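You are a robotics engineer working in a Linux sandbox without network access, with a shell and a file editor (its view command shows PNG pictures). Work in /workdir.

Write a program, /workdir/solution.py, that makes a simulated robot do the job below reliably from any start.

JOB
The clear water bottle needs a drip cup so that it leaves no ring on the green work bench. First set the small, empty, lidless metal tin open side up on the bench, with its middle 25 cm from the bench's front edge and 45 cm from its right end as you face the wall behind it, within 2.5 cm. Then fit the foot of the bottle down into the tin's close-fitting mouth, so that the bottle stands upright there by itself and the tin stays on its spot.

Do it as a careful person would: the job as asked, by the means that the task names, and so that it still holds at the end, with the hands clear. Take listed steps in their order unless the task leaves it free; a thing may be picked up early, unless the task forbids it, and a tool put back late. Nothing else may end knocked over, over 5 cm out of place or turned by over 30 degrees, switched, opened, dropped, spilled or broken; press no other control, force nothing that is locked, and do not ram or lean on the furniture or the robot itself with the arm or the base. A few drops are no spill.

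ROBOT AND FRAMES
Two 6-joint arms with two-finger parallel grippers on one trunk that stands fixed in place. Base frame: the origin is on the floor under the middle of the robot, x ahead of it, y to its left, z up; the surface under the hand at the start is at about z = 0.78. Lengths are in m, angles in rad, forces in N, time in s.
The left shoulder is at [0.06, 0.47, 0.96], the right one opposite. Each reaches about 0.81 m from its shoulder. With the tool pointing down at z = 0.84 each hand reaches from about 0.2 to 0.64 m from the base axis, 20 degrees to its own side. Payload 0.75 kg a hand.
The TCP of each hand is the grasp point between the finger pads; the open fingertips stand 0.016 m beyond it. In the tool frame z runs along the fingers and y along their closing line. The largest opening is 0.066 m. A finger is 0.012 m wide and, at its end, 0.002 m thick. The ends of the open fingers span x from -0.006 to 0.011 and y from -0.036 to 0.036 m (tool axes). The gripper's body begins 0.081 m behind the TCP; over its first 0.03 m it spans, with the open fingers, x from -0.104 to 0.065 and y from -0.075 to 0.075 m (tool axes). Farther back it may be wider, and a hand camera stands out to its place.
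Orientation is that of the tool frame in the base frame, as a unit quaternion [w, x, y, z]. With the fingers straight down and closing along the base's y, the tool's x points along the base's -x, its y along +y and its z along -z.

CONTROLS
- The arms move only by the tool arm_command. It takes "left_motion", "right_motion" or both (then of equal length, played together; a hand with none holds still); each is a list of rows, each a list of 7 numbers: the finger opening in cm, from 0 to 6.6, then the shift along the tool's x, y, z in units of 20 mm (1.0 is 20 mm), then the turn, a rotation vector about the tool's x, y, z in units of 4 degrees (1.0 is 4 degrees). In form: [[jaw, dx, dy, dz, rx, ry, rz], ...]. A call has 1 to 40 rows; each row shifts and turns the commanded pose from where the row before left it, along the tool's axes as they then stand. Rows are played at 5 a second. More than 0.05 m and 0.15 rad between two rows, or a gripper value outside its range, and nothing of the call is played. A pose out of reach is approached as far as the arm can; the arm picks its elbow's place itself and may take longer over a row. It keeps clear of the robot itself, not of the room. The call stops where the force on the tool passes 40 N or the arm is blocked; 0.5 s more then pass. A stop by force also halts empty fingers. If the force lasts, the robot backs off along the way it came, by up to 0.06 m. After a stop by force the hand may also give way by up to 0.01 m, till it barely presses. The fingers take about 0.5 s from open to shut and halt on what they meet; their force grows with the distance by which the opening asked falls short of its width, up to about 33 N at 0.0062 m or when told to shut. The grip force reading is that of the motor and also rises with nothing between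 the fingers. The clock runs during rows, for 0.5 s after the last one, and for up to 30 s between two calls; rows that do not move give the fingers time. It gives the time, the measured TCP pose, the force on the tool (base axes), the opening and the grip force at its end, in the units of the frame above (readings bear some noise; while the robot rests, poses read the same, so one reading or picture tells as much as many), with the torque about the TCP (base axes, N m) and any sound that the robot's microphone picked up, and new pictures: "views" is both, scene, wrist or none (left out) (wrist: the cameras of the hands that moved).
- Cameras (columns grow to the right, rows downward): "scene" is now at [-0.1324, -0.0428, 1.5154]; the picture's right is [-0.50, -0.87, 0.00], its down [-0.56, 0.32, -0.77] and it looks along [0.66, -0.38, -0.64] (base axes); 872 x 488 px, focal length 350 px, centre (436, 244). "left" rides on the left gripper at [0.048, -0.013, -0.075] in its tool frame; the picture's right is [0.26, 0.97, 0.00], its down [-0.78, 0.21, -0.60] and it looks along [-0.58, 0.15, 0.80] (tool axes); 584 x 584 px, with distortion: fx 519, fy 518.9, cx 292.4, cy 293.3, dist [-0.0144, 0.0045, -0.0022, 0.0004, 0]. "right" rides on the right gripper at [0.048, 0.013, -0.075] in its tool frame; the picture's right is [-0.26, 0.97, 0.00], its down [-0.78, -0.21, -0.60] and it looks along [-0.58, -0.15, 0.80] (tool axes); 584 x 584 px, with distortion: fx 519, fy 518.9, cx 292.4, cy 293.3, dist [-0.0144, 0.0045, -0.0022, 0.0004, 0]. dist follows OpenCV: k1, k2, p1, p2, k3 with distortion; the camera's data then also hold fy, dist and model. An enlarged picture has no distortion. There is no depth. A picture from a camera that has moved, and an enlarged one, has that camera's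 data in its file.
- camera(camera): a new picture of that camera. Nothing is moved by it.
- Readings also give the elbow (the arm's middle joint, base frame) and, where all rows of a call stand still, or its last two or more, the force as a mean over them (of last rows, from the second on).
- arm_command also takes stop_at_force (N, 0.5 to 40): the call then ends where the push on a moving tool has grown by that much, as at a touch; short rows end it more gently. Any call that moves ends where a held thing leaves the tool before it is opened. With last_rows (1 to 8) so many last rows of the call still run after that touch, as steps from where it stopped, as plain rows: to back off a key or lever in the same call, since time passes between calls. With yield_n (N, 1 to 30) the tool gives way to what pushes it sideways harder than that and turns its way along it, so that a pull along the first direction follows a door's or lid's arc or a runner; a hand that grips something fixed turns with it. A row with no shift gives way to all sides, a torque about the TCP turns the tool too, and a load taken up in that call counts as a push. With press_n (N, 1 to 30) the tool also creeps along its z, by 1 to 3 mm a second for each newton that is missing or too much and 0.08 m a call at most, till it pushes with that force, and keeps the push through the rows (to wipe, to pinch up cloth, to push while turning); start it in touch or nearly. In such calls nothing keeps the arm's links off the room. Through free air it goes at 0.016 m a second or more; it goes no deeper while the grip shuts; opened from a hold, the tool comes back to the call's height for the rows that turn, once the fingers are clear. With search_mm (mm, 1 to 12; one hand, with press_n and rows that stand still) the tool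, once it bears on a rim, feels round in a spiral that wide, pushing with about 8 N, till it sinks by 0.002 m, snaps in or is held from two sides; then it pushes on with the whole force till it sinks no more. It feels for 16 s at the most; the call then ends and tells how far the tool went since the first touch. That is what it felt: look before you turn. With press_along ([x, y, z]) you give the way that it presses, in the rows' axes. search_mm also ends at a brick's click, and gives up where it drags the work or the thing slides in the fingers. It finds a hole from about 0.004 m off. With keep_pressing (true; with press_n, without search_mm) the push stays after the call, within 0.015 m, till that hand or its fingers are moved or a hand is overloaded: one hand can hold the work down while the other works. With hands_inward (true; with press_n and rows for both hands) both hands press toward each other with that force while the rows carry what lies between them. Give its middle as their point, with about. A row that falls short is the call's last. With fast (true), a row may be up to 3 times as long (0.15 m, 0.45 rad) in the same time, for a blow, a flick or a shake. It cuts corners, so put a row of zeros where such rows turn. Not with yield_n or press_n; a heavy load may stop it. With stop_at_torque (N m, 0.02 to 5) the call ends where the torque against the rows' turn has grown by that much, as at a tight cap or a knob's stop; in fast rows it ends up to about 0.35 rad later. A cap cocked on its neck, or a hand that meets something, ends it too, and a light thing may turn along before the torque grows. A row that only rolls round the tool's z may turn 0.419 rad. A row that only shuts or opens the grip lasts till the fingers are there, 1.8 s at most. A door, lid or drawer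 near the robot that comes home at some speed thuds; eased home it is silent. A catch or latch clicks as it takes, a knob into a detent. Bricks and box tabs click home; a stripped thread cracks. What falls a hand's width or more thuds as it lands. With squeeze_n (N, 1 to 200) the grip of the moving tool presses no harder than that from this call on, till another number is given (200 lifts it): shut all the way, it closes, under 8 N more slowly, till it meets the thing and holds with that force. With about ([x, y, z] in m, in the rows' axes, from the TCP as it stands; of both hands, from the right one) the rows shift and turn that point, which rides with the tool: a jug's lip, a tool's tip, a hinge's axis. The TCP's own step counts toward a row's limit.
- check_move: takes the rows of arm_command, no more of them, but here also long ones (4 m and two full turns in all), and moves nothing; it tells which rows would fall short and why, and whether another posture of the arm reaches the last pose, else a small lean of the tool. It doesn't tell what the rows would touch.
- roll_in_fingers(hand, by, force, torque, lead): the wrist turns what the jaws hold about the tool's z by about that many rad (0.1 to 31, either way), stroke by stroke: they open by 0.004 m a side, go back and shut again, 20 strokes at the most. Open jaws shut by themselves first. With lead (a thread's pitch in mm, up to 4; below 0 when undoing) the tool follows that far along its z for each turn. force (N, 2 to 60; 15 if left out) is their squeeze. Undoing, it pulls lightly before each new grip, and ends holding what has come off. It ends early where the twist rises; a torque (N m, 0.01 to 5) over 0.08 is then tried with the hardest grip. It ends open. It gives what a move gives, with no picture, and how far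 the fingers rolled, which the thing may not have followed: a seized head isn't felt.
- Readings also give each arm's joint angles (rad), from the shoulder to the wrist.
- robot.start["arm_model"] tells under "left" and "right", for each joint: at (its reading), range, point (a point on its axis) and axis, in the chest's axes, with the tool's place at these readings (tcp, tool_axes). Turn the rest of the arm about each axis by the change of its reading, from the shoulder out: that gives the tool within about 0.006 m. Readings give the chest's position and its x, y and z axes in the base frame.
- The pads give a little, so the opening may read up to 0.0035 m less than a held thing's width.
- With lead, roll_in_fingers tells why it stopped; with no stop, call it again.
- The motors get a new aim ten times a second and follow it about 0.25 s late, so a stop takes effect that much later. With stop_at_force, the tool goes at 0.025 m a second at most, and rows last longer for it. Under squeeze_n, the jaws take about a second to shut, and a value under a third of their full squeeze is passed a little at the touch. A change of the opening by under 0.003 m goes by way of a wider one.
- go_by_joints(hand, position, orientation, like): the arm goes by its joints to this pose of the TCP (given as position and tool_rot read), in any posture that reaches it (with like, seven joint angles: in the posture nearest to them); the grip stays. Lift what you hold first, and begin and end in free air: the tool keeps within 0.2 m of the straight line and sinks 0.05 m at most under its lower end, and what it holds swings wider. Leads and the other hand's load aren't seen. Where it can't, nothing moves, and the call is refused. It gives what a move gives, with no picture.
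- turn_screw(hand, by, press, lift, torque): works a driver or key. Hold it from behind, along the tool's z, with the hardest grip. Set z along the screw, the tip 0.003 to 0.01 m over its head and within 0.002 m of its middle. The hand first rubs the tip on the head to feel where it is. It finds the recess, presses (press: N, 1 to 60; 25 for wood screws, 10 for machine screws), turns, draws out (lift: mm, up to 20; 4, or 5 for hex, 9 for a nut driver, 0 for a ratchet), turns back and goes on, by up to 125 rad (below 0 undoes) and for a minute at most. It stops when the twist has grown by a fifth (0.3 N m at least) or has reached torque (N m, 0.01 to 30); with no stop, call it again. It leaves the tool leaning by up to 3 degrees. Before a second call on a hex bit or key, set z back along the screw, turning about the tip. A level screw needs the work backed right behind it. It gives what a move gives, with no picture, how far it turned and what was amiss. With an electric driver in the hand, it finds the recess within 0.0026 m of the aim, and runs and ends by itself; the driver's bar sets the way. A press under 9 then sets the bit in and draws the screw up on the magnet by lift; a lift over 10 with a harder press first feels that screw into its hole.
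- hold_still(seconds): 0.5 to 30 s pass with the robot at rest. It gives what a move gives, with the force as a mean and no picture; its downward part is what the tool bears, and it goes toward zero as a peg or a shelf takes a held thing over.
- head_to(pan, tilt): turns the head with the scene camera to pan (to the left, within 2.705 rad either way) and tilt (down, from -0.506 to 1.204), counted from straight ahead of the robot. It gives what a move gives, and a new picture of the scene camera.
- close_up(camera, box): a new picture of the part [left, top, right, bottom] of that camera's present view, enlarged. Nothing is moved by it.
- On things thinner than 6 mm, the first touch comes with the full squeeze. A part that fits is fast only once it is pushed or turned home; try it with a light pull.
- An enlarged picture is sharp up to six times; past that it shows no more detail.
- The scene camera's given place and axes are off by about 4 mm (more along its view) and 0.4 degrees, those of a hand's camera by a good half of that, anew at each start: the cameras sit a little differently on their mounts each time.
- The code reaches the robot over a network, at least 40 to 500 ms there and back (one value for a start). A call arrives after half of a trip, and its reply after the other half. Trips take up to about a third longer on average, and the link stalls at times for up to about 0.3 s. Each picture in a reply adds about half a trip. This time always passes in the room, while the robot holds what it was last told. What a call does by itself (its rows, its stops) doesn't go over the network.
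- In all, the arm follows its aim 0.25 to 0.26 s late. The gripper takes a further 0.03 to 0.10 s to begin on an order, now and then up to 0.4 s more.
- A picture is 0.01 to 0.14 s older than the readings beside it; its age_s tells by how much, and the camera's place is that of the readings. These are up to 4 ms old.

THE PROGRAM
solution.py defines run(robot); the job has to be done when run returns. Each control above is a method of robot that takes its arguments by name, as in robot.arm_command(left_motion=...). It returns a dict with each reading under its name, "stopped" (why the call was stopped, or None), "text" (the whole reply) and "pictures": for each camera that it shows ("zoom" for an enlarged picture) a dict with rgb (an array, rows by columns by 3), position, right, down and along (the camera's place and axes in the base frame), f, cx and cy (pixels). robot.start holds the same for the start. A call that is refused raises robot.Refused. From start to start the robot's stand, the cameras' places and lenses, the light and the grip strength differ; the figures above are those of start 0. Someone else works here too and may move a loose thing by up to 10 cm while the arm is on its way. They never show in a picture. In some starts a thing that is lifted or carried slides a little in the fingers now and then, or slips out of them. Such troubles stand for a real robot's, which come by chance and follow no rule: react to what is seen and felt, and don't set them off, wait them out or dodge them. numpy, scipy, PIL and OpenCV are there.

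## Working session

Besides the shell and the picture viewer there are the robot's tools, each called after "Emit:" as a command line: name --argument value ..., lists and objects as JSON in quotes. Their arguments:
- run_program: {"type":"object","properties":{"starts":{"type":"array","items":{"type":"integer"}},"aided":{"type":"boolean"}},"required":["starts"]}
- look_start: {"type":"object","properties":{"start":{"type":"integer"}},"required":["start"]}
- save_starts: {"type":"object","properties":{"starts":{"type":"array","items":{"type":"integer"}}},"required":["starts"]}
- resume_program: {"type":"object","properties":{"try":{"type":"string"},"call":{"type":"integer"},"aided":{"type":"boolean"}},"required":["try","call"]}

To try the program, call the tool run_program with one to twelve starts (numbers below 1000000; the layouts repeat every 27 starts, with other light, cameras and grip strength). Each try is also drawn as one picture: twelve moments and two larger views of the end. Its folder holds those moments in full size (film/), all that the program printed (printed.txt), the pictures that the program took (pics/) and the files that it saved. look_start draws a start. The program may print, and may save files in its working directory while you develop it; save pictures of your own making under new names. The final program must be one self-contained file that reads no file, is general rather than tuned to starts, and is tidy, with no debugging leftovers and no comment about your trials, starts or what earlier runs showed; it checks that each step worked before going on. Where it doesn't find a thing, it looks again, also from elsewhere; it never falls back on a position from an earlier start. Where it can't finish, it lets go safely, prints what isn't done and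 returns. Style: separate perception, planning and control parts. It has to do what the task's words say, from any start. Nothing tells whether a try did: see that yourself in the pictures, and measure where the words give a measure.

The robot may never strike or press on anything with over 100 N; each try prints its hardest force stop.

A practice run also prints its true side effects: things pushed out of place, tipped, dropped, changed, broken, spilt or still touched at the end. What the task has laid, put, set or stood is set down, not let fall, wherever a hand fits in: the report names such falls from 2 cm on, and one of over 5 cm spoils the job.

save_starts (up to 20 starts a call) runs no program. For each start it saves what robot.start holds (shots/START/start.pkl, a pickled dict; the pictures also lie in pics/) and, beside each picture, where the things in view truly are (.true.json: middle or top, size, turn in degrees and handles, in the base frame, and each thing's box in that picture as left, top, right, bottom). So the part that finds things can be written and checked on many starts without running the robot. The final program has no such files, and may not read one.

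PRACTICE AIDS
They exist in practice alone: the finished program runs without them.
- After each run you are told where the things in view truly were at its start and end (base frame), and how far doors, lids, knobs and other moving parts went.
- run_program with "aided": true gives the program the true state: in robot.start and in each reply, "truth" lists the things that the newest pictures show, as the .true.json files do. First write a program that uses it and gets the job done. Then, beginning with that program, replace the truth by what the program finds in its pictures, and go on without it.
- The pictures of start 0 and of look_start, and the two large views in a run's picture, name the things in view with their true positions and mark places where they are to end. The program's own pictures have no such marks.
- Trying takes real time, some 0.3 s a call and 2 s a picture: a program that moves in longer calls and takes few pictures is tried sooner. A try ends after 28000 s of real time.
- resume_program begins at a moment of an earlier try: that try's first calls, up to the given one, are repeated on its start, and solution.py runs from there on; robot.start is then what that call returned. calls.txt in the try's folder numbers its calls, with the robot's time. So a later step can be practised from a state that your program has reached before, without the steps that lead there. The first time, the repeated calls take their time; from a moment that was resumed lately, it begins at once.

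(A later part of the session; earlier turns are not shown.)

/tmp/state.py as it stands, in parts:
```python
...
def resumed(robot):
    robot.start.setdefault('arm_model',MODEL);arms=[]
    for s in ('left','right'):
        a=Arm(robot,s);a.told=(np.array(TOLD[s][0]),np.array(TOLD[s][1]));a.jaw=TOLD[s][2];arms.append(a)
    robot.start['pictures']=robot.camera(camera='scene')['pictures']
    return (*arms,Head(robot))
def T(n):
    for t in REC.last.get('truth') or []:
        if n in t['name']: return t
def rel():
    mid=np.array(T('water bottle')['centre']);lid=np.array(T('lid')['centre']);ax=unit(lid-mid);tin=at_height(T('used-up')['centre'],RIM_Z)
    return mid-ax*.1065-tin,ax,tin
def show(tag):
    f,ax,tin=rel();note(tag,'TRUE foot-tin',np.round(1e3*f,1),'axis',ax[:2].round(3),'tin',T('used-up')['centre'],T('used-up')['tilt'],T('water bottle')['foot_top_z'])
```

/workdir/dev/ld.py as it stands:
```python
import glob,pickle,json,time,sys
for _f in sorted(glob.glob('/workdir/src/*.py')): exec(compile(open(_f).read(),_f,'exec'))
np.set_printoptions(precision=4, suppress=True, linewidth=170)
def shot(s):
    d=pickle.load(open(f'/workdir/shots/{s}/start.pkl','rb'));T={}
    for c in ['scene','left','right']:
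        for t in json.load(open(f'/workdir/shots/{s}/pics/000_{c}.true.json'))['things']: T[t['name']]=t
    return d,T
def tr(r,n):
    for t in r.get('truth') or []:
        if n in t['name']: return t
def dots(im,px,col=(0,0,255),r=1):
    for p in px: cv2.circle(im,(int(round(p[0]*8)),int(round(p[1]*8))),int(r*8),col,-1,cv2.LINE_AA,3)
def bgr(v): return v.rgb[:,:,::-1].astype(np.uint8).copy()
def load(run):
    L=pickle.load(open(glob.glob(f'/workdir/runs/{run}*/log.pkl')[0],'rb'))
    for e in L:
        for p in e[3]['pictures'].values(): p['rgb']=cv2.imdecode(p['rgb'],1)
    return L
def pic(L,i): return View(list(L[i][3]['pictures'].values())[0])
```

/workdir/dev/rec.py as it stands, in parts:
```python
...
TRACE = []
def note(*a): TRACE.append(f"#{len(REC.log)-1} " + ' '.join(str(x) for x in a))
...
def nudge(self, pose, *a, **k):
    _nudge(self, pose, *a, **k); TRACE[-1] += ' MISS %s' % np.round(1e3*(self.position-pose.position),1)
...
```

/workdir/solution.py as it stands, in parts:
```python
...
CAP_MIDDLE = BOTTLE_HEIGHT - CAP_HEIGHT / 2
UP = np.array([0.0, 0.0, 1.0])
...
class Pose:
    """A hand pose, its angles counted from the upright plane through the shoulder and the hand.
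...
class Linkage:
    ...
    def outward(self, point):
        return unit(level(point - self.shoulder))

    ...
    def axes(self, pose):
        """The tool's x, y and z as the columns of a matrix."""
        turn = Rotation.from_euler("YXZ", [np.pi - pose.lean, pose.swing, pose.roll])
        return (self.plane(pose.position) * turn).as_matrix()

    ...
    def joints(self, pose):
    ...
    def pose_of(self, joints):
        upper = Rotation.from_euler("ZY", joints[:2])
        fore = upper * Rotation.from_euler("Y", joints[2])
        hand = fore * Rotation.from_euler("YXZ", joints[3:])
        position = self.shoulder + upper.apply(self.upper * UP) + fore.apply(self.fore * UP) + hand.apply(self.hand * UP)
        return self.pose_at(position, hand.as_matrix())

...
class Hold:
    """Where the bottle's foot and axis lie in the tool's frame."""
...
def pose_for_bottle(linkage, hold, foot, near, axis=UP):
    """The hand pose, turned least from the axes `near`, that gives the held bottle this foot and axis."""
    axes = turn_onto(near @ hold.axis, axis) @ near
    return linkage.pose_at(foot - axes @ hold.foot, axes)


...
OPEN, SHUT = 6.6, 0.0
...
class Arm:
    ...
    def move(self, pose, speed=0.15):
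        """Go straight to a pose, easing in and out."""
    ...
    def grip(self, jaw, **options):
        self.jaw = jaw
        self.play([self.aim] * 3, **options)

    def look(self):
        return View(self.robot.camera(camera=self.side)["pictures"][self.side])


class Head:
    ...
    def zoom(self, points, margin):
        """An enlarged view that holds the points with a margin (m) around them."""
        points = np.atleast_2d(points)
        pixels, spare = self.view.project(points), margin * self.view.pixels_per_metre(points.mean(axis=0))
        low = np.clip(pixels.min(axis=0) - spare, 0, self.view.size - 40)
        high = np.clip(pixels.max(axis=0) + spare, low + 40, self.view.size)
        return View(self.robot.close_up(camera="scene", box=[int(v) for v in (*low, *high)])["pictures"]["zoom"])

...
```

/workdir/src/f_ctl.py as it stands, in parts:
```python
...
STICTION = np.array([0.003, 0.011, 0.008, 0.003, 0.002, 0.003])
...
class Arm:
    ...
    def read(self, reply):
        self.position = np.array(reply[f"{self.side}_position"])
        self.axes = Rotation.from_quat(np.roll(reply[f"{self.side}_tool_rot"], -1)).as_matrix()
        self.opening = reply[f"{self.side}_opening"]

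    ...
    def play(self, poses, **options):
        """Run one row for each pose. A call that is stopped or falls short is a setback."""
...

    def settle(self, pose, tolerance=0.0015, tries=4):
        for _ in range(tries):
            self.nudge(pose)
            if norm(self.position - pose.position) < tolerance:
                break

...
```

```bash
cd /workdir && dev/tr 012 | sed -E "s/dq \[[^]]*\] //; s/'name': 'used-up polish tin', //; s/, 'box.*//" | cut -c1-200; ls runs/012_start0/pics
```

```text
#1 begin {'centre': [0.45, 0.08, 0.789], 'size': [0.071, 0.071, 0.018], 'yaw': -90.0, 'tilt': 0, 'foot_top_z': [0.78, 0.798]}
#2 19.8 l run/move [0.4445 0.0863 0.8206] lead [-6 -17 0 7 -7 2] open 0.0 26.3 F [9.3, -8.1, -6.2] 
#3 21.0 l N [0.442 0.0851 0.8198] lead [-2 -21 8 -9 -2 2] open 0.0 25.5 F [11.1, -9.5, -3.8] MISS [-2.1 0.8 -2.6]
#4 22.3 l N [0.4415 0.0839 0.8199] lead [4 -24 6 -11 -2 3] open 0.0 26.5 F [9.8, -12.7, -5.5] MISS [-2.6 -0.4 -2.5]
#5 23.4 l N [0.4441 0.0842 0.8216] lead [4 -25 -11 -4 -4 3] open 0.0 25.5 F [-0.3, -1.0, -7.3] MISS [-0. -0.1 -0.8]
#6 25.0 l N [0.4468 0.0824 0.8183] lead [1 10 -7 0 -8 2] open 0.0 25.3 F [-11.1, 10.0, 2.8] MISS [2.7 -1.9 4.9]
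#7 26.2 l N [0.4444 0.0853 0.8136] lead [-2 12 5 3 -2 4] open 0.0 25.6 F [2.4, -0.6, 2.7] MISS [0.3 1. 0.2]
#8 27.3 l N [0.4439 0.0834 0.8131] lead [0 9 -4 -4 0 0] open 0.0 25.6 F [-9.7, 10.6, 4.5] MISS [-0.2 -0.9 -0.3]
#9 28.7 l run/grip [0.4443 0.0822 0.8137] lead [0 9 -6 5 -3 1] open 0.0498 0.1 F [-0.4, 1.7, 3.8] 
#10 34.7 l run/grip [0.4445 0.0818 0.8138] lead [1 7 -1 -1 -2 3] open 0.0557 0.0 F [-6.0, 5.0, 2.0] 
#11 35.8 l run/grip [0.4446 0.0817 0.8138] lead [1 7 0 -1 -2 3] open 0.056 0.1 F [-5.3, 5.8, 4.0] 
#12 open at 0.001 {'centre': [0.45, 0.079, 0.791], 'size': [0.071, 0.071, 0.018], 'yaw': -90.0, 'tilt': 3, 'foot_top_z': [0.779, 0.803]}
#13 37.3 l run/grip [0.4444 0.0819 0.8136] lead [0 7 0 -3 -3 3] open 0.0459 0.1 F [-5.2, 5.5, 2.3] 
#14 38.5 l N [0.4435 0.0841 0.811 ] lead [4 7 6 -9 -5 1] open 0.0459 0.0 F [3.9, -4.7, 4.3] MISS [-0.6 -0.2 -0.4]
#15 39.8 l run/grip [0.445 0.085 0.8109] lead [3 6 4 -2 2 5] open 0.0498 0.0 F [4.2, -3.2, 3.7] 
#16 45.8 l run/grip [0.4449 0.0849 0.8109] lead [3 6 4 -2 2 5] open 0.0524 0.0 F [0.5, -0.1, 4.2] 
#17 47.0 l run/grip [0.4449 0.0848 0.811 ] lead [3 7 5 -3 2 5] open 0.0524 0.0 F [0.9, -1.0, 4.6] 
#18 open at 0.003 {'centre': [0.45, 0.079, 0.79], 'size': [0.071, 0.071, 0.018], 'yaw': -90.0, 'tilt': 1, 'foot_top_z': [0.78, 0.799]}
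#19 48.9 l run/grip [0.4443 0.0849 0.8106] lead [3 7 2 1 -1 1] open 0.0456 0.2 F [0.5, -1.7, 2.0] 
#20 50.4 l N [0.4447 0.0837 0.8106] lead [4 12 -4 -7 -1 3] open 0.0454 0.2 F [-7.9, 6.7, 3.6] MISS [0.6 -0.6 2.2]
#21 51.5 l N [0.4447 0.0836 0.8091] lead [3 13 -4 -1 -4 11] open 0.0454 0.0 F [-6.3, 5.5, 4.0] MISS [0.6 -0.7 0.7]
#22 52.7 l N [0.4443 0.0846 0.8078] lead [-1 11 -3 -2 -2 -1] open 0.0454 0.1 F [-9.5, 11.2, 3.3] MISS [0.2 0.3 -0.6]
#23 54.2 l run/grip [0.4445 0.0843 0.8081] lead [1 11 -3 -1 2 2] open 0.047 0.1 F [-6.7, 9.0, 4.2] 
#24 60.1 l run/grip [0.4452 0.0834 0.8086] lead [1 9 3 -6 1 -2] open 0.0487 0.0 F [-4.0, 6.6, 3.2] 
#25 61.3 l run/grip [0.4452 0.0833 0.8086] lead [1 9 4 -6 1 -2] open 0.049 0.1 F [-4.9, 4.8, 4.2] 
#26 open at 0.006 {'centre': [0.449, 0.078, 0.79], 'size': [0.071, 0.071, 0.018], 'yaw': -89.0, 'tilt': 1, 'foot_top_z': [0.78, 0.799]}
#27 63.3 l run/grip [0.4446 0.0823 0.8085] lead [1 9 3 -3 -4 2] open 0.0445 0.1 F [-3.1, 1.7, 2.9] 
#28 64.5 l N [0.4444 0.0828 0.807 ] lead [6 17 7 -5 2 1] open 0.0445 0.1 F [2.4, -3.6, 7.9] MISS [0.3 -1.5 2.6]
#29 65.6 l N [0.4445 0.0828 0.8068] lead [5 20 5 4 -5 -2] open 0.0445 0.2 F [-0.4, -0.8, 6.8] MISS [0.4 -1.5 2.4]
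#30 66.8 l N [0.4444 0.083 0.8066] lead [1 24 6 8 -6 -8] open 0.0442 0.1 F [-5.4, 6.7, 7.8] MISS [0.3 -1.3 2.2]
#31 72.8 l run/grip [0.4445 0.0831 0.8065] lead [3 24 6 9 1 -3] open 0.0451 0.0 F [0.2, -0.2, 11.8] 
#32 78.7 l run/grip [0.4452 0.0832 0.8072] lead [1 24 8 6 -2 -11] open 0.047 0.0 F [0.9, -2.2, 11.3] 
#33 79.9 l run/grip [0.4452 0.0832 0.8072] lead [1 24 8 6 -2 -11] open 0.0473 0.0 F [1.6, -2.4, 10.1] 
#34 open at 0.01 {'centre': [0.449, 0.079, 0.789], 'size': [0.071, 0.071, 0.018], 'yaw': -88.0, 'tilt': 0, 'foot_top_z': [0.78, 0.799]}
#35 81.3 l run/grip [0.4459 0.0841 0.8071] lead [-1 24 8 5 -1 -15] open 0.0445 0.3 F [-2.9, 4.1, 9.5] 
#36 83.5 l N [0.4425 0.0864 0.8207] lead [-2 -30 -1 -6 -6 0] open 0.0 23.0 F [-0.9, 1.5, -9.6] MISS [-1.6 2.1 -5.7]
#37 84.7 l N [0.4456 0.0848 0.8273] lead [0 -28 5 1 -1 6] open 0.0 23.3 F [13.3, -11.4, -5.3] MISS [1.5 0.5 0.9]
#38 86.1 l N [0.4439 0.0848 0.8256] lead [0 13 -4 4 -1 9] open 0.0 22.8 F [-4.4, 3.8, 3.9] MISS [-0.2 0.5 -0.8]
#39 87.2 l N [0.4438 0.0853 0.8103] lead [-1 10 3 2 -5 4] open 0.0 23.0 F [2.4, -2.8, 5.7] MISS [-0.3 1. -2.1]
#40 88.8 l N [0.4441 0.0859 0.8106] lead [1 -31 -5 2 1 5] open 0.0 23.2 F [0.1, 1.9, -9.2] MISS [-0. 1.6 -1.8]
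#41 90.0 l N [0.4429 0.0832 0.8137] lead [0 -28 -2 -5 -6 0] open 0.0 22.7 F [4.4, -4.5, -6.3] MISS [-1.2 -1.1 1.3]
#42 91.5 l N [0.4457 0.0842 0.8114] lead [1 13 4 -4 -1 4] open 0.0 22.7 F [0.2, 1.4, 3.9] MISS [1.6 -0.1 2. ]
#43 92.7 l N [0.4436 0.0838 0.805 ] lead [1 9 7 -6 -3 4] open 0.0 22.9 F [2.3, -2.6, 4.5] MISS [-0.5 -0.5 -1.4]
#44 93.9 l N [0.4432 0.0839 0.803 ] lead [1 12 5 -7 -4 3] open 0.0 22.5 F [0.7, -1.0, 5.0] MISS [-0.9 -0.4 -0.4]
#45 95.0 l N [0.4436 0.0835 0.8014] lead [1 15 3 -4 -5 2] open 0.0 23.0 F [0.5, -1.8, 6.8] MISS [-0.5 -0.8 1. ]
#46 96.2 l N [0.4439 0.0831 0.8013] lead [0 20 4 -8 -6 2] open 0.0 22.8 F [-1.2, 0.8, 9.2] MISS [-0.2 -1.2 3.9]
#47 97.4 l N [0.4444 0.0825 0.8012] lead [2 26 2 -7 -3 5] open 0.0 22.8 F [-5.4, 6.5, 11.8] MISS [0.3 -1.8 6.8]
#48 98.6 l N [0.4455 0.0816 0.8008] lead [5 30 3 -4 -6 0] open 0.0 22.9 F [-8.2, 6.2, 14.0] MISS [1.4 -2.7 9.4]
#49 floor {'centre': [0.448, 0.078, 0.789], 'size': [0.071, 0.071, 0.018], 'yaw': -88.0, 'tilt': 0, 'foot_top_z': [0.78, 0.798]}
#50 101.0 l N [0.4448 0.085 0.8279] lead [3 -25 -6 1 -1 0] open 0.0 22.4 F [6.3, -8.9, -6.9] MISS [0.7 0.7 1.5]
#51 103.6 l N [0.4006 0.0412 0.825 ] lead [-1 11 -7 3 2 5] open 0.0 22.6 F [-9.1, 12.4, 3.1] MISS [0.9 1.4 -1.4]
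#52 105.0 l N [0.4003 0.04 0.827 ] lead [-3 -26 -1 -8 -1 2] open 0.0 22.6 F [3.0, -2.2, -5.5] MISS [0.6 0.2 0.6]
#53 106.7 l N [0.4005 0.0386 0.8137] lead [-1 12 4 0 1 2] open 0.0 22.9 F [1.9, -1.2, 4.5] MISS [0.8 -1.2 1.3]
#54 107.9 l N [0.4002 0.0399 0.8125] lead [4 11 4 4 1 3] open 0.0 22.9 F [-0.1, -0.9, 3.3] MISS [0.5 0.1 0.1]
#55 109.1 l N [0.3998 0.0409 0.8087] lead [-3 12 3 -2 0 0] open 0.0 22.9 F [2.0, -2.8, 6.3] MISS [0.1 1.1 -0.7]
#56 110.2 l N [0.3986 0.0405 0.805 ] lead [-2 10 3 -8 -1 -2] open 0.0 22.7 F [-2.4, 4.7, 4.4] MISS [-1.1 0.7 -1.4]
#57 111.4 l N [0.3985 0.0401 0.803 ] lead [-1 12 4 -11 0 -1] open 0.0 23.0 F [-0.8, 2.9, 5.3] MISS [-1.2 0.3 -0.4]
#58 112.6 l N [0.3988 0.0409 0.8004] lead [5 13 4 -12 3 5] open 0.0 23.0 F [0.2, 0.5, 5.1] MISS [-0.9 1.1 0. ]
#59 113.8 l N [0.399 0.0395 0.7976] lead [4 12 6 -9 -1 5] open 0.0 22.8 F [-1.8, -0.7, 6.4] MISS [-0.7 -0.3 0.2]
#60 114.9 l N [0.3993 0.0392 0.7975] lead [4 18 4 -8 -2 6] open 0.0 23.1 F [-2.8, 1.7, 11.5] MISS [-0.4 -0.6 3.1]
#61 116.1 l N [0.3998 0.0388 0.7973] lead [3 23 5 -12 -4 5] open 0.0 23.0 F [-4.6, 3.8, 14.3] MISS [0.1 -1. 5.9]
#62 floor {'centre': [0.445, 0.082, 0.789], 'size': [0.071, 0.071, 0.018], 'yaw': -89.0, 'tilt': 0, 'foot_top_z': [0.78, 0.798]}
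017_left.json
017_left.png
018_scene.json
018_scene.png
032_left.json
032_left.png
040_left.json
040_left.png
050_left.json
050_left.png
061_left.json
061_left.png
079_left.json
079_left.png
095_left.json
095_left.png
```

```bash
cd /workdir && cat > dev/x4.py <<'EOF'
def run(robot):
    L,R,H=resumed(robot);H.zoom(np.array([.47,-.08,.9]),.15);show('begin')
    L0=np.array([[-3,-39,-16,-12,-2,-3],[3,2,3,0,2,3]])*1e-3;R.leads=L0.copy()
    def say(tag):
        f,ax,tin=rel();note(tag,'true',np.round(1e3*f,1),'tilt',np.degrees(ax[:2]).round(1),'tin',tin[:2],T('used-up')['tilt'],'yaw',T('used-up')['yaw'],T('water bottle')['yaw'],'z',T('water bottle')['centre'][2],R.opening)
    def go(h,yaw):
        f,ax,tin=rel()
        hold=Hold(R.axes.T@(-CAP_MIDDLE*ax),R.axes.T@ax);mouth=R.position-CAP_MIDDLE*ax-f
        d=yaw-(T('water bottle')['yaw']-T('used-up')['yaw']) if yaw is not None else 0
        R.nudge(pose_for_bottle(R.linkage,hold,mouth+1e-3*h*UP,Rotation.from_euler('z',d,degrees=True).as_matrix()@R.axes));TRACE.pop()
    for yaw in (0,0,-2,2,7,11,15,18,22,30,36,45):
        go(9,None);go(9,yaw);go(7,yaw);go(4,yaw);go(1,None);say('hover %d'%yaw)
        keep=R.leads.copy()
        R.grip(4.5);TRACE.pop();say('   free')
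        if T('water bottle')['centre'][2]<.897: L.look();H.zoom(rel()[2],.07)
        R.grip(SHUT);TRACE.pop()
        R.leads=keep
EOF
python3 dev/state.py 006 80 > /tmp/state.py && cat src/*.py /tmp/state.py dev/x4.py dev/rec.py > solution.py
```

```text
(no output)
```

Emit:
resume_program --try "runs/006_start0" --call 80 --aided true

```text
start 0: the program crashed; ended at 133 s after 35 calls; force stops 0; side effects: none; picture: runs/013_start0/film.png
truly, at the start (base frame, m): used-up polish tin middle [0.45, 0.08, 0.789], turned -90.0 degrees; green work bench top [0.49, 0.32, 0.78], turned -90.0 degrees; water bottle middle [0.53, -0.2, 0.886], turned -90.0 degrees; lid middle [0.53, -0.2, 0.99], turned -90.0 degrees; sole brush middle [0.55, -0.38, 0.797], turned -70.0 degrees; right bench drawer middle [0.406, -0.187, 0.662], slid to 0.0 (shut 0.0, open 0.33); right small cupboard door middle [0.774, -0.119, 1.002], turned to 0.0 degrees (shut 0.0, open 112.0)
truly, at the end (base frame, m): used-up polish tin middle [0.468, -0.079, 0.789], turned -95.0 degrees; green work bench top [0.49, 0.32, 0.78], turned -90.0 degrees; water bottle middle [0.489, -0.08, 0.895], turned -95.0 degrees; lid middle [0.512, -0.082, 0.996], turned -95.0 degrees; middle bench drawer middle [0.406, 0.32, 0.662], slid to 0.0 (shut 0.0, open 0.33); right bench drawer middle [0.406, -0.187, 0.662], slid to 0.0 (shut 0.0, open 0.33); left small cupboard door middle [0.774, 0.159, 1.002], turned to 0.0 degrees (shut 0.0, open 112.0); olive duster middle [0.606, 0.434, 0.793], its own corners [[0.668, 0.496, 0.781], [0.549, 0.475, 0.782], [0.549, 0.405, 0.782], [0.67, 0.399, 0.782]], 36% lying open; right small cupboard door middle [0.774, -0.119, 1.002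], turned to 0.0 degrees (shut 0.0, open 112.0)
truly, parts that move: right bench drawer slides from 0 (shut) to 330 (open) mm: 0 at the start, 0 to 0 on the way, 0 at the end; right small cupboard door turns from 0 (shut) to 112 (open) degrees: 0 at the start, 0 to 0 on the way, 0 at the end; middle bench drawer slides from 0 (shut) to 330 (open) mm: 0 at the start, 0 to 0 on the way, 0 at the end; left small cupboard door turns from 0 (shut) to 112 (open) degrees: 0 at the start, 0 to 0 on the way, 0 at the end
Traceback (most recent call last):
  File "solution.py", line 726, in run
    try: _run(REC)
         ~~~~^^^^^
  File "solution.py", line 680, in run
    go(9,None);go(9,yaw);go(7,yaw);go(4,yaw);go(1,None);say('hover %d'%yaw)
    ~~^^^^^^^^
  File "solution.py", line 678, in go
    R.nudge(pose_for_bottle(R.linkage,hold,mouth+1e-3*h*UP,Rotation.from_euler('z',d,degrees=True).as_matrix()@R.axes));TRACE.pop()
    ~~~~~~~^^^^^^^^^^^^^^^^^^^^^^^^^^^^^^^^^^^^^^^^^^^^^^^^^^^^^^^^^^^^^^^^^^^^^^^^^^^^^^^^^^^^^^^^^^^^^^^^^^^^^^^^^^^^
  File "solution.py", line 720, in nudge
    _nudge(self, pose, *a, **k); TRACE[-1] += ' MISS %s' % np.round(1e3*(self.position-pose.position),1)
    ~~~~~~^^^^^^^^^^^^^^^^^^^^^
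  File "solution.py", line 610, in nudge
    self.play([start.toward(aim, share) for share in np.linspace(0, 1, count + 1)[1:]] + [aim])
    ~~~~~~~~~^^^^^^^^^^^^^^^^^^^^^^^^^^^^^^^^^^^^^^^^^^^^^^^^^^^^^^^^^^^^^^^^^^^^^^^^^^^^^^^^^^
  File "solution.py", line 713, in play
    try: _play(self, poses, **o)
         ~~~~~^^^^^^^^^^^^^^^^^^
  File "solution.py", line 589, in play
    raise Setback(f"the {self.side} arm stopped: {trouble}")
<run_path>.Setback: the right arm stopped: out of reach
```

```bash
cd /workdir && dev/tr 013 | cut -c1-260; ls runs/013_start0/pics
```

```text
#2 begin TRUE foot-tin [-1. -1. 1.5] axis [-0.019 0.01 ] tin [0.469, -0.077, 0.789] 0 [0.799, 1.014]
#7 hover 0 true [1. -2. 1.5] tilt [0. 0.] tin [0.469 -0.077] 0 yaw -102.0 -103.0 z 0.906 0.0274
#8 free true [0. 1. -3.5] tilt [0. -0.6] tin [0.469 -0.077] 0 yaw -101.0 -102.0 z 0.901 0.0445
#14 hover 0 true [-1. 0. -1.5] tilt [0. 0.] tin [0.469 -0.078] 0 yaw -102.0 -102.0 z 0.903 0.0283
#15 free true [-1.3 0.1 -4.9] tilt [6.1 -1.1] tin [0.467 -0.078] 0 yaw -102.0 -102.0 z 0.899 0.0454
#21 hover -2 true [-2.6 1.1 -6.8] tilt [12.7 -1.1] tin [0.468 -0.079] 0 yaw -95.0 -95.0 z 0.895 0.0
#22 free true [-2.6 1.1 -6.8] tilt [12.7 -1.1] tin [0.468 -0.079] 0 yaw -95.0 -95.0 z 0.895 0.0448
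#30 hover 2 true [-2.6 1.1 -6.8] tilt [12.7 -1.1] tin [0.468 -0.079] 0 yaw -95.0 -95.0 z 0.895 0.0
#31 free true [-2.6 1.1 -6.8] tilt [12.7 -1.1] tin [0.468 -0.079] 0 yaw -95.0 -95.0 z 0.895 0.0451
#35 133.4 r N [0.0377 -0.0539 1.1932] dq [1 0 0 0 0 -1] lead [-15 -86 -23 117 -232 -33] open 0.0 26.4 F [1.1, 4.0, -7.1] right hand out of reach, approached as far as the arm can: row 1 (row 1: joint 4, 5 at its end (1 is at the shoulder); short by 0.007 m and
094_left.json
094_left.png
095_scene.json
095_scene.png
096_zoom.json
096_zoom.png
122_left.json
122_left.png
123_zoom.json
123_zoom.png
133_left.json
133_left.png
134_zoom.json
134_zoom.png
```

```bash
cd /workdir && python3 - <<'EOF'
import re
s=open('src/f_ctl.py').read()
s=s.replace('''    def settle(self''','''    def glide(self, poses):
        """Follow closely spaced poses in one go, leading each joint by its load and friction."""
        before, aim, aims = self.linkage.joints(self.pose), self.linkage.joints(self.aim), []
        for pose in poses:
            wanted = self.linkage.joints(pose)
            moving = np.abs(wanted - before) > 0.1 * STICTION.clip(max=0.005)
            aim = np.where(moving, wanted + np.where(wanted > before, *self.leads[::-1]), aim)
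            before = np.where(moving, wanted, before)
            aims.append(self.linkage.pose_of(aim))
        self.play(aims)

    def settle(self''')
open('src/f_ctl.py','w').write(s)
EOF
cat > dev/x4.py <<'EOF'
def run(robot):
    L,R,H=resumed(robot);H.zoom(np.array([.47,-.08,.9]),.15);show('begin')
    R.leads=np.array([[-3,-39,-16,-12,-2,-3],[3,2,3,0,2,3]])*1e-3
    A0=R.axes
    def say(tag):
        f,ax,tin=rel();pred=1e3*(R.position+R.axes@hold.foot-mouth);B=np.array([out,np.cross(UP,out),UP])
        note(tag,'pred',(B@pred).round(1),'true',np.round(1e3*B@f,1),'tilt',np.degrees(B@ax)[:2].round(1),'tin',np.round(1e3*B@(tin-tin0))[:2],T('used-up')['tilt'],'yaw',T('used-up')['yaw'],T('water bottle')['yaw'],R.opening,REC.last['right_contact_force'][2])
        return pred[2]
    def P(a,h,t):
        t=np.radians(t)*sg
        return pose_for_bottle(R.linkage,hold,mouth+1e-3*(sg*a*out+h*UP),A0,np.cos(t)*UP+np.sin(t)*out)
    def path(*pts):
        rows=[]
        for a,b in zip(pts,pts[1:]): rows+=list(np.linspace(a[:3],b[:3],b[3]+1)[1:])
        return [P(*r) for r in rows]
    tin0=rel()[2]
    for sg in (1,-1,1,-1,1,-1):
        f,ax,tin=rel()
        hold=Hold(R.axes.T@(-CAP_MIDDLE*ax),R.axes.T@ax);mouth=R.position-CAP_MIDDLE*ax-f;out=R.linkage.outward(mouth)
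        R.nudge(P(0,10,0));R.nudge(P(-5,12,10));R.nudge(P(-5,7,10));R.nudge(P(-5,3,10));del TRACE[-4:];say('%d above'%sg)
        R.glide(path((-5,3,10),(-3,0,10,4),(4,-1.5,9.5,8),(16,-8.5,4,16)));TRACE.pop();z=say('   slid')
        if z<-6:
            R.glide(path((16,-8.5,4),(16,-15,0,10)));TRACE.pop();z=say('   home')
            R.glide(path((16,-15,0),(16,10,0,16)));TRACE.pop();z=say('   out')
        else:
            R.glide(path((16,-4,4),(16,10,0,10)));TRACE.pop();z=say('   out')
EOF
cat src/*.py /tmp/state.py dev/x4.py dev/rec.py > solution.py
```

```text
(no output)
```

Emit:
resume_program --try "runs/006_start0" --call 80 --aided true

```text
start 0: the program crashed; ended at 157 s after 35 calls; force stops 0; side effects: bottle is still touched; bottle/cap is still touched; picture: runs/014_start0/film.png
truly, at the start (base frame, m): used-up polish tin middle [0.45, 0.08, 0.789], turned -90.0 degrees; green work bench top [0.49, 0.32, 0.78], turned -90.0 degrees; water bottle middle [0.53, -0.2, 0.886], turned -90.0 degrees; lid middle [0.53, -0.2, 0.99], turned -90.0 degrees; sole brush middle [0.55, -0.38, 0.797], turned -70.0 degrees; right bench drawer middle [0.406, -0.187, 0.662], slid to 0.0 (shut 0.0, open 0.33); right small cupboard door middle [0.774, -0.119, 1.002], turned to 0.0 degrees (shut 0.0, open 112.0)
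truly, at the end (base frame, m): used-up polish tin middle [0.475, -0.065, 0.789], turned -99.0 degrees; green work bench top [0.49, 0.32, 0.78], turned -90.0 degrees; water bottle middle [0.464, -0.076, 0.916], turned -73.0 degrees; lid middle [0.452, -0.087, 1.018], turned -73.0 degrees; middle bench drawer middle [0.406, 0.32, 0.662], slid to 0.0 (shut 0.0, open 0.33); right small cupboard door middle [0.774, -0.119, 1.002], turned to 0.0 degrees (shut 0.0, open 112.0); right bench drawer middle [0.406, -0.187, 0.662], slid to 0.0 (shut 0.0, open 0.33); sole brush middle [0.55, -0.38, 0.797], turned -70.0 degrees; left small cupboard door middle [0.774, 0.159, 1.002], turned to 0.0 degrees (shut 0.0, open 112.0); olive duster middle [0.606, 0.434, 0.793], its own corners [[0.668, 0.496, 0.781], [0.549, 0.475, 0.782], [0.549, 0.405, 0.782], [0.67, 0.399, 0.782]], 36% lying open
truly, parts that move: right bench drawer slides from 0 (shut) to 330 (open) mm: 0 at the start, 0 to 0 on the way, 0 at the end; right small cupboard door turns from 0 (shut) to 112 (open) degrees: 0 at the start, 0 to 0 on the way, 0 at the end; middle bench drawer slides from 0 (shut) to 330 (open) mm: 0 at the start, 0 to 0 on the way, 0 at the end; left small cupboard door turns from 0 (shut) to 112 (open) degrees: 0 at the start, 0 to 0 on the way, 0 at the end
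Traceback (most recent call last):
  File "solution.py", line 746, in run
    try: _run(REC)
         ~~~~^^^^^
  File "solution.py", line 699, in run
    R.nudge(P(0,10,0));R.nudge(P(-5,12,10));R.nudge(P(-5,7,10));R.nudge(P(-5,3,10));del TRACE[-4:];say('%d above'%sg)
                                            ~~~~~~~^^^^^^^^^^^^
  File "solution.py", line 740, in nudge
    _nudge(self, pose, *a, **k); TRACE[-1] += ' MISS %s' % np.round(1e3*(self.position-pose.position),1)
    ~~~~~~^^^^^^^^^^^^^^^^^^^^^
  File "solution.py", line 610, in nudge
    self.play([start.toward(aim, share) for share in np.linspace(0, 1, count + 1)[1:]] + [aim])
    ~~~~~~~~~^^^^^^^^^^^^^^^^^^^^^^^^^^^^^^^^^^^^^^^^^^^^^^^^^^^^^^^^^^^^^^^^^^^^^^^^^^^^^^^^^^
  File "solution.py", line 733, in play
    try: _play(self, poses, **o)
         ~~~~~^^^^^^^^^^^^^^^^^^
  File "solution.py", line 589, in play
    raise Setback(f"the {self.side} arm stopped: {trouble}")
<run_path>.Setback: the right arm stopped: out of reach
```

```bash
cd /workdir && dev/tr 014 | cut -c1-330
```

```text
#2 begin TRUE foot-tin [-1. -1. 1.5] axis [-0.019 0.01 ] tin [0.469, -0.077, 0.789] 0 [0.799, 1.014]
#6 1 above pred [-6.6 1.4 0.6] true [-3.3 -0.1 -0.9] tilt [9.8 -0.1] tin [0. 0.] 0 yaw -102.0 -74.0 0.0274 -2.6
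#7 slid pred [17.8 -2.8 -4. ] true [-1.6 -0. -4.1] tilt [4.7 0.1] tin [15. -3.] 0 yaw -99.0 -74.0 0.0274 -0.3
#8 out pred [14.9 -2.1 8.2] true [-2.9 -0.1 8.5] tilt [1.2 0.4] tin [14. -2.] 0 yaw -99.0 -74.0 0.0274 -4.2
#12 -1 above pred [7.2 1.1 7.2] true [-2.8 -6.5 2.8] tilt [-9. 0.1] tin [14. -2.] 0 yaw -99.0 -75.0 0.0274 0.3
#13 slid pred [-9.1 -5.8 0.4] true [-3. -5.1 1.2] tilt [-6.7 0.9] tin [11. -3.] 9 yaw -99.0 -73.0 0.0274 0.8
#14 out pred [-18.6 -2. 4.8] true [-4.1 -4.4 4.5] tilt [-0.8 0.8] tin [4. -1.] 0 yaw -100.0 -73.0 0.0274 -6.6
#18 1 above pred [-4.6 1.6 1.5] true [-1.1 2.1 -0.1] tilt [9.3 -0.5] tin [4. -1.] 1 yaw -100.0 -73.0 0.0274 3.0
#19 slid pred [16.7 -1.8 -4.5] true [-1.7 0. -4.1] tilt [5.1 -1. ] tin [18. -1.] 0 yaw -100.0 -74.0 0.0274 -0.7
#20 out pred [13.8 -1.9 7.9] true [-2.2 -2.1 8.6] tilt [1.6 -0.7] tin [16. 2.] 0 yaw -100.0 -74.0 0.0274 -3.7
#24 -1 above pred [4.6 0.6 3.2] true [1.3 -5. 2. ] tilt [-9.4 0.5] tin [16. 2.] 0 yaw -100.0 -73.0 0.0274 -1.6
#25 slid pred [-11.2 0.9 -4.3] true [1. -0.7 -4. ] tilt [-5.5 0.6] tin [4. 3.] 0 yaw -100.0 -72.0 0.0274 -3.0
#26 out pred [-12.5 -0.2 10.7] true [2.3 -3.5 10.5] tilt [-1.2 0.4] tin [2. 4.] 0 yaw -100.0 -73.0 0.0274 -7.2
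#30 1 above pred [-5.1 1.6 2.2] true [-2. 1.4 1.1] tilt [9.8 -0.2] tin [2. 4.] 0 yaw -100.0 -73.0 0.0274 2.3
#31 slid pred [19. -0.9 -0.7] true [0.4 0.8 -0. ] tilt [5.5 -0.7] tin [13. 4.] 5 yaw -99.0 -73.0 0.0274 1.7
#32 out pred [13. 1.7 6.4] true [-5.9 1.3 6.6] tilt [2.8 -0.3] tin [13. 5.] 0 yaw -99.0 -73.0 0.0274 -3.7
#33 153.3 r N [0.4776 -0.0703 1.0008] dq [6 -23 53 -65 20 4] lead [-2 -42 4 -17 -11 -6] open 0.0274 33.5 F [15.9, 12.3, -5.1] MISS [-0. -0.7 -3.6]
#34 155.9 r N [0.4542 -0.0871 1.005 ] dq [6 -111 252 -315 -5 -7] lead [-13 -45 24 -48 -18 -4] open 0.0274 33.1 F [13.7, 12.8, -6.1] MISS [-1.1 3.9 1.7]
#35 156.9 r N [0.4546 -0.0882 1.0045] dq [-2 -1 4 -6 1 5] lead [-20 4 47 -89 -25 -3] open 0.0274 33.1 F [8.3, 7.8, -3.8] right hand out of reach, approached as far as the arm can: row 2 (row 2: the arm can't take that pose from this posture; short by 0.006 m and 0.0 rad)
```

```bash
cd /workdir && cat > dev/x4.py <<'EOF'
def run(robot):
    L,R,H=resumed(robot);H.zoom(np.array([.47,-.08,.9]),.15);show('begin')
    L0=np.array([[-3,-39,-16,-12,-2,-3],[3,2,3,0,2,3]])*1e-3;R.leads=L0.copy()
    S={}
    def say(tag):
        f,ax,tin=rel();pred=1e3*(R.position+R.axes@S['hold'].foot-S['mouth']);B=np.array([out,np.cross(UP,out),UP])
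        note(tag,'pred',(B@pred).round(1),'true',np.round(1e3*B@f,1),'tilt',np.degrees(B@ax)[:2].round(1),'tin',np.round(1e3*B@(tin-tin0))[:2],T('used-up')['tilt'],'yaw',T('used-up')['yaw'],T('water bottle')['yaw'],R.opening,REC.last['right_contact_force'][2])
        return pred[2]
    def P(a,h,t):
        t=np.radians(t)*sg
        return pose_for_bottle(R.linkage,S['hold'],S['mouth']+1e-3*(sg*a*out+h*UP),A0,np.cos(t)*UP+np.sin(t)*out)
    def path(*pts):
        rows=[]
        for a,b in zip(pts,pts[1:]): rows+=list(np.linspace(a[:3],b[:3],b[3]+1)[1:])
        return [P(*r) for r in rows]
    def fix():
        f,ax,tin=rel();S['hold']=Hold(R.axes.T@(-CAP_MIDDLE*ax),R.axes.T@ax);S['mouth']=R.position-CAP_MIDDLE*ax-f
    tin0=rel()[2];out=R.linkage.outward(tin0);A0=R.axes
    for sg,yaw in ((1,0),(-1,0),(1,0),(-1,4),(1,8),(-1,12)):
        fix();R.leads=L0.copy();R.nudge(P(0,10,0));fix()
        A0=Rotation.from_euler('z',yaw-(T('water bottle')['yaw']-T('used-up')['yaw']),degrees=True).as_matrix()@R.axes
        R.nudge(P(-4,12,7));fix();R.nudge(P(-4,8,7));fix();R.nudge(P(-4,4,7));fix();del TRACE[-4:];say('%d above'%sg)
        R.glide(path((-4,4,7),(-3,0,7,4),(3,-1.5,7,8),(12,-8.5,4,16)));TRACE.pop();z=say('   slid')
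        if z<-6:
            R.glide(path((12,-8.5,4),(12,-15,0,10)));TRACE.pop();z=say('   home')
            R.glide(path((12,-15,0),(12,10,0,16)));TRACE.pop();z=say('   out')
        else:
            R.glide(path((12,-4,4),(12,10,0,10)));TRACE.pop();z=say('   out')
EOF
cat src/*.py /tmp/state.py dev/x4.py dev/rec.py > solution.py
```

```text
(no output)
```

Emit:
resume_program --try "runs/006_start0" --call 80 --aided true

```text
start 0: the program ran to its end; ended at 165 s after 38 calls; force stops 0; side effects: bottle is still touched; bottle/cap is still touched; picture: runs/015_start0/film.png
truly, at the start (base frame, m): used-up polish tin middle [0.45, 0.08, 0.789], turned -90.0 degrees; green work bench top [0.49, 0.32, 0.78], turned -90.0 degrees; water bottle middle [0.53, -0.2, 0.886], turned -90.0 degrees; lid middle [0.53, -0.2, 0.99], turned -90.0 degrees; sole brush middle [0.55, -0.38, 0.797], turned -70.0 degrees; right bench drawer middle [0.406, -0.187, 0.662], slid to 0.0 (shut 0.0, open 0.33); right small cupboard door middle [0.774, -0.119, 1.002], turned to 0.0 degrees (shut 0.0, open 112.0)
truly, at the end (base frame, m): used-up polish tin middle [0.463, -0.08, 0.789], turned -99.0 degrees; green work bench top [0.49, 0.32, 0.78], turned -90.0 degrees; water bottle middle [0.465, -0.079, 0.919], turned -88.0 degrees; lid middle [0.463, -0.08, 1.022], turned -88.0 degrees; right small cupboard door middle [0.774, -0.119, 1.002], turned to 0.0 degrees (shut 0.0, open 112.0); middle bench drawer middle [0.406, 0.32, 0.662], slid to 0.0 (shut 0.0, open 0.33); right bench drawer middle [0.406, -0.187, 0.662], slid to 0.0 (shut 0.0, open 0.33); sole brush middle [0.55, -0.38, 0.797], turned -70.0 degrees; left small cupboard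 door middle [0.774, 0.159, 1.002], turned to 0.0 degrees (shut 0.0, open 112.0); olive duster middle [0.606, 0.434, 0.793], its own corners [[0.668, 0.496, 0.781], [0.549, 0.475, 0.782], [0.549, 0.405, 0.782], [0.67, 0.399, 0.782]], 36% lying open
truly, parts that move: right bench drawer slides from 0 (shut) to 330 (open) mm: 0 at the start, 0 to 0 on the way, 0 at the end; right small cupboard door turns from 0 (shut) to 112 (open) degrees: 0 at the start, 0 to 0 on the way, 0 at the end; middle bench drawer slides from 0 (shut) to 330 (open) mm: 0 at the start, 0 to 0 on the way, 0 at the end; left small cupboard door turns from 0 (shut) to 112 (open) degrees: 0 at the start, 0 to 0 on the way, 0 at the end
```

```bash
cd /workdir && dev/tr 015 | cut -c1-330
```

```text
#2 begin TRUE foot-tin [-1. -1. 1.5] axis [-0.019 0.01 ] tin [0.469, -0.077, 0.789] 0 [0.799, 1.014]
#6 1 above pred [-6. -0.1 3.4] true [-6. -0.1 3.4] tilt [7.4 -0.2] tin [0. 0.] 0 yaw -102.0 -100.0 0.0274 0.9
#7 slid pred [12.8 -2.7 -3.2] true [-0.9 0.7 -3.1] tilt [5.1 -0.3] tin [8. 0.] 3 yaw -101.0 -100.0 0.0274 -0.4
#8 out pred [11. -2.1 6.8] true [-1.5 1.4 6.5] tilt [1.2 -1.1] tin [8. 2.] 0 yaw -101.0 -100.0 0.0274 -4.4
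#12 -1 above pred [4. -2.1 4.3] true [4. -2.1 4.3] tilt [-7.1 0.6] tin [8. 2.] 0 yaw -101.0 -100.0 0.0274 1.2
#13 slid pred [-7.3 0.1 -2.3] true [-0.5 0.7 -2.1] tilt [-4.7 -0.9] tin [1. 4.] 0 yaw -100.0 -100.0 0.0274 -1.4
#14 out pred [-11.4 0.6 9.8] true [2.9 -1.4 11.5] tilt [-0.8 -0. ] tin [-3. 1.] 0 yaw -100.0 -100.0 0.0274 -6.5
#18 1 above pred [-3.9 0.6 1.3] true [-3.9 0.6 1.3] tilt [7. 0.1] tin [-3. 1.] 0 yaw -100.0 -100.0 0.0274 -4.1
#19 slid pred [14.8 -3.1 0.5] true [6.2 -3.4 0.7] tilt [3.5 0.5] tin [5. 2.] 6 yaw -100.0 -99.0 0.0274 0.3
#20 out pred [11.3 -2.5 9.1] true [1.4 -1.4 9.5] tilt [0.4 -0.4] tin [5. 4.] 0 yaw -100.0 -100.0 0.0274 -3.2
#24 -1 above pred [3.1 1.5 5.1] true [3.1 1.5 5.1] tilt [-6.3 -0.1] tin [5. 4.] 0 yaw -100.0 -95.0 0.0274 -2.9
#25 slid pred [-4.7 0.6 0.2] true [-1.1 -0. -0. ] tilt [-5.5 -0.1] tin [2. 4.] 6 yaw -100.0 -95.0 0.0274 -1.5
#26 out pred [-10.8 0.9 9.2] true [-0.7 -0.7 10.5] tilt [-0.8 -0. ] tin [-2. 2.] 0 yaw -100.0 -95.0 0.0274 -5.7
#30 1 above pred [-5.3 -0.8 2.4] true [-5.3 -0.8 2.4] tilt [7.4 -0.2] tin [-2. 2.] 0 yaw -100.0 -93.0 0.0274 -0.1
#31 slid pred [15.9 -3. -0.1] true [4.8 -2. -0.2] tilt [4.3 0.5] tin [3. 2.] 8 yaw -100.0 -92.0 0.0274 1.7
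#32 out pred [11.2 -1.8 7.4] true [0.6 0.7 7.5] tilt [1.6 0. ] tin [2. 2.] 0 yaw -100.0 -92.0 0.0274 -4.6
#36 -1 above pred [3.8 2.2 3.3] true [3.8 2.2 3.3] tilt [-7. -0.1] tin [2. 2.] 0 yaw -100.0 -87.0 0.0274 1.5
#37 slid pred [-7.3 2.6 -3.6] true [1.7 1.5 -3.1] tilt [-5.1 -0.5] tin [-5. 3.] 0 yaw -99.0 -87.0 0.0274 0.4
#38 out pred [-9.9 3. 11.1] true [4.3 -1.4 14.5] tilt [-1.2 0.4] tin [-6. 2.] 0 yaw -99.0 -88.0 0.0274 -5.7
```

```bash
cd /workdir && python3 - <<'EOF'
import cv2,numpy as np
a=cv2.imread('runs/013_start0/pics/122_left.png')[230:480,20:270];a=cv2.resize(a[::-1,::-1],None,fx=3,fy=3,interpolation=cv2.INTER_CUBIC)
b=cv2.imread('runs/013_start0/pics/123_zoom.png')[:,192:680];b=cv2.resize(b,(750,750),interpolation=cv2.INTER_CUBIC)
cv2.imwrite('my/a.png',np.hstack([a,b]))
EOF
```

```text
(no output)
```

View /workdir/my/a.png

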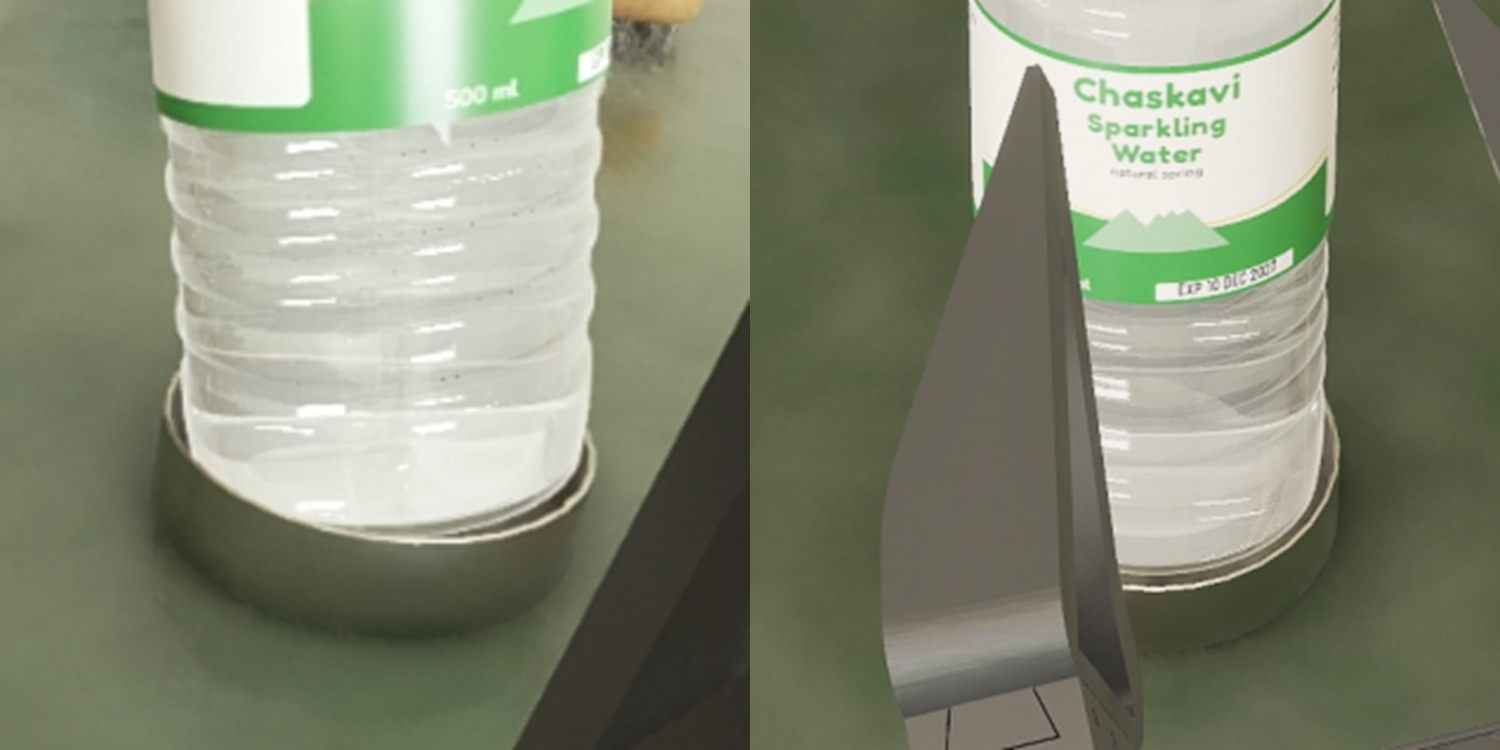

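```bash
cd /workdir && cat > dev/x4.py <<'EOF'
def run(robot):
    L,R,H=resumed(robot);H.zoom(np.array([.47,-.08,.9]),.15);show('begin')
    L0=np.array([[-3,-39,-16,-12,-2,-3],[3,2,3,0,2,3]])*1e-3;R.leads=L0.copy()
    S={};sg=1
    def say(tag):
        f,ax,tin=rel();pred=1e3*(R.position+R.axes@S['hold'].foot-S['mouth']);B=np.array([out,np.cross(UP,out),UP])
        note(tag,'pred',(B@pred).round(1),'true',np.round(1e3*B@f,1),'tilt',np.degrees(B@ax)[:2].round(1),'tin',np.round(1e3*B@(tin-tin0))[:2],T('used-up')['tilt'],'yaw',T('used-up')['yaw'],T('water bottle')['yaw'],R.opening,REC.last['right_contact_force'])
        return pred[2]
    def P(a,h,t):
        t=np.radians(t)*sg
        return pose_for_bottle(R.linkage,S['hold'],S['mouth']+1e-3*(sg*a*out+h*UP),A0,np.cos(t)*UP+np.sin(t)*out)
    def path(*pts):
        rows=[]
        for a,b in zip(pts,pts[1:]): rows+=list(np.linspace(a[:3],b[:3],b[3]+1)[1:])
        return [P(*r) for r in rows]
    def fix():
        f,ax,tin=rel();S['hold']=Hold(R.axes.T@(-CAP_MIDDLE*ax),R.axes.T@ax);S['mouth']=R.position-CAP_MIDDLE*ax-f
    tin0=rel()[2];out=R.linkage.outward(tin0);A0=R.axes
    L.move(Pose(tin0-.11*L.linkage.outward(tin0)+.05*UP,.7))
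    fix();R.nudge(P(0,10,0));R.nudge(P(-4,12,12));fix();R.nudge(P(-4,7,12));fix();say('above')
    R.glide(path((-4,7,12),(-4,0,12,6),(4,-1,12,8),(7,-6,12,8)));say('slid');L.look()
    def roll(deg,n,force):
        k=R.axes.T@np.cross(UP,out)*deg/4/n
        r=robot.arm_command(right_motion=[[0,0,0,0,*map(float,k)]]*n,press_n=force,press_along=list(map(float,R.axes.T@-UP)),about=list(map(float,S['hold'].foot)))
        R.read(r);note([l for l in r['text'].split('\n') if not l.startswith(('left','right_','chest','head','truth'))][:3]);say('roll %d %d'%(deg,force));L.look()
    roll(0,10,8);roll(0,10,20)
    for d in (-4,-4,-4,-4,-3,7): roll(d,8,20)
EOF
cat src/*.py /tmp/state.py dev/x4.py dev/rec.py > solution.py
```

```text
(no output)
```

Emit:
resume_program --try "runs/006_start0" --call 80 --aided true

```text
start 0: the program ran to its end; ended at 108 s after 24 calls; force stops 0; side effects: bottle/cap is still touched; bottle does not stay where it was left; picture: runs/016_start0/film.png
truly, at the start (base frame, m): used-up polish tin middle [0.45, 0.08, 0.789], turned -90.0 degrees; green work bench top [0.49, 0.32, 0.78], turned -90.0 degrees; water bottle middle [0.53, -0.2, 0.886], turned -90.0 degrees; lid middle [0.53, -0.2, 0.99], turned -90.0 degrees; sole brush middle [0.55, -0.38, 0.797], turned -70.0 degrees; right bench drawer middle [0.406, -0.187, 0.662], slid to 0.0 (shut 0.0, open 0.33); right small cupboard door middle [0.774, -0.119, 1.002], turned to 0.0 degrees (shut 0.0, open 112.0)
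truly, at the end (base frame, m): used-up polish tin middle [0.47, -0.07, 0.789], turned -100.0 degrees; green work bench top [0.49, 0.32, 0.78], turned -90.0 degrees; water bottle middle [0.474, -0.069, 0.899], turned -74.0 degrees; lid middle [0.479, -0.067, 1.003], turned -75.0 degrees; right bench drawer middle [0.406, -0.187, 0.662], slid to 0.0 (shut 0.0, open 0.33); right small cupboard door middle [0.774, -0.119, 1.002], turned to 0.0 degrees (shut 0.0, open 112.0); middle bench drawer middle [0.406, 0.32, 0.662], slid to 0.0 (shut 0.0, open 0.33); left small cupboard door middle [0.774, 0.159, 1.002], turned to 0.0 degrees (shut 0.0, open 112.0); sole brush middle [0.55, -0.38, 0.797], turned -70.0 degrees
truly, parts that move: right bench drawer slides from 0 (shut) to 330 (open) mm: 0 at the start, 0 to 0 on the way, 0 at the end; right small cupboard door turns from 0 (shut) to 112 (open) degrees: 0 at the start, 0 to 0 on the way, 0 at the end; middle bench drawer slides from 0 (shut) to 330 (open) mm: 0 at the start, 0 to 0 on the way, 0 at the end; left small cupboard door turns from 0 (shut) to 112 (open) degrees: 0 at the start, 0 to 0 on the way, 0 at the end
```

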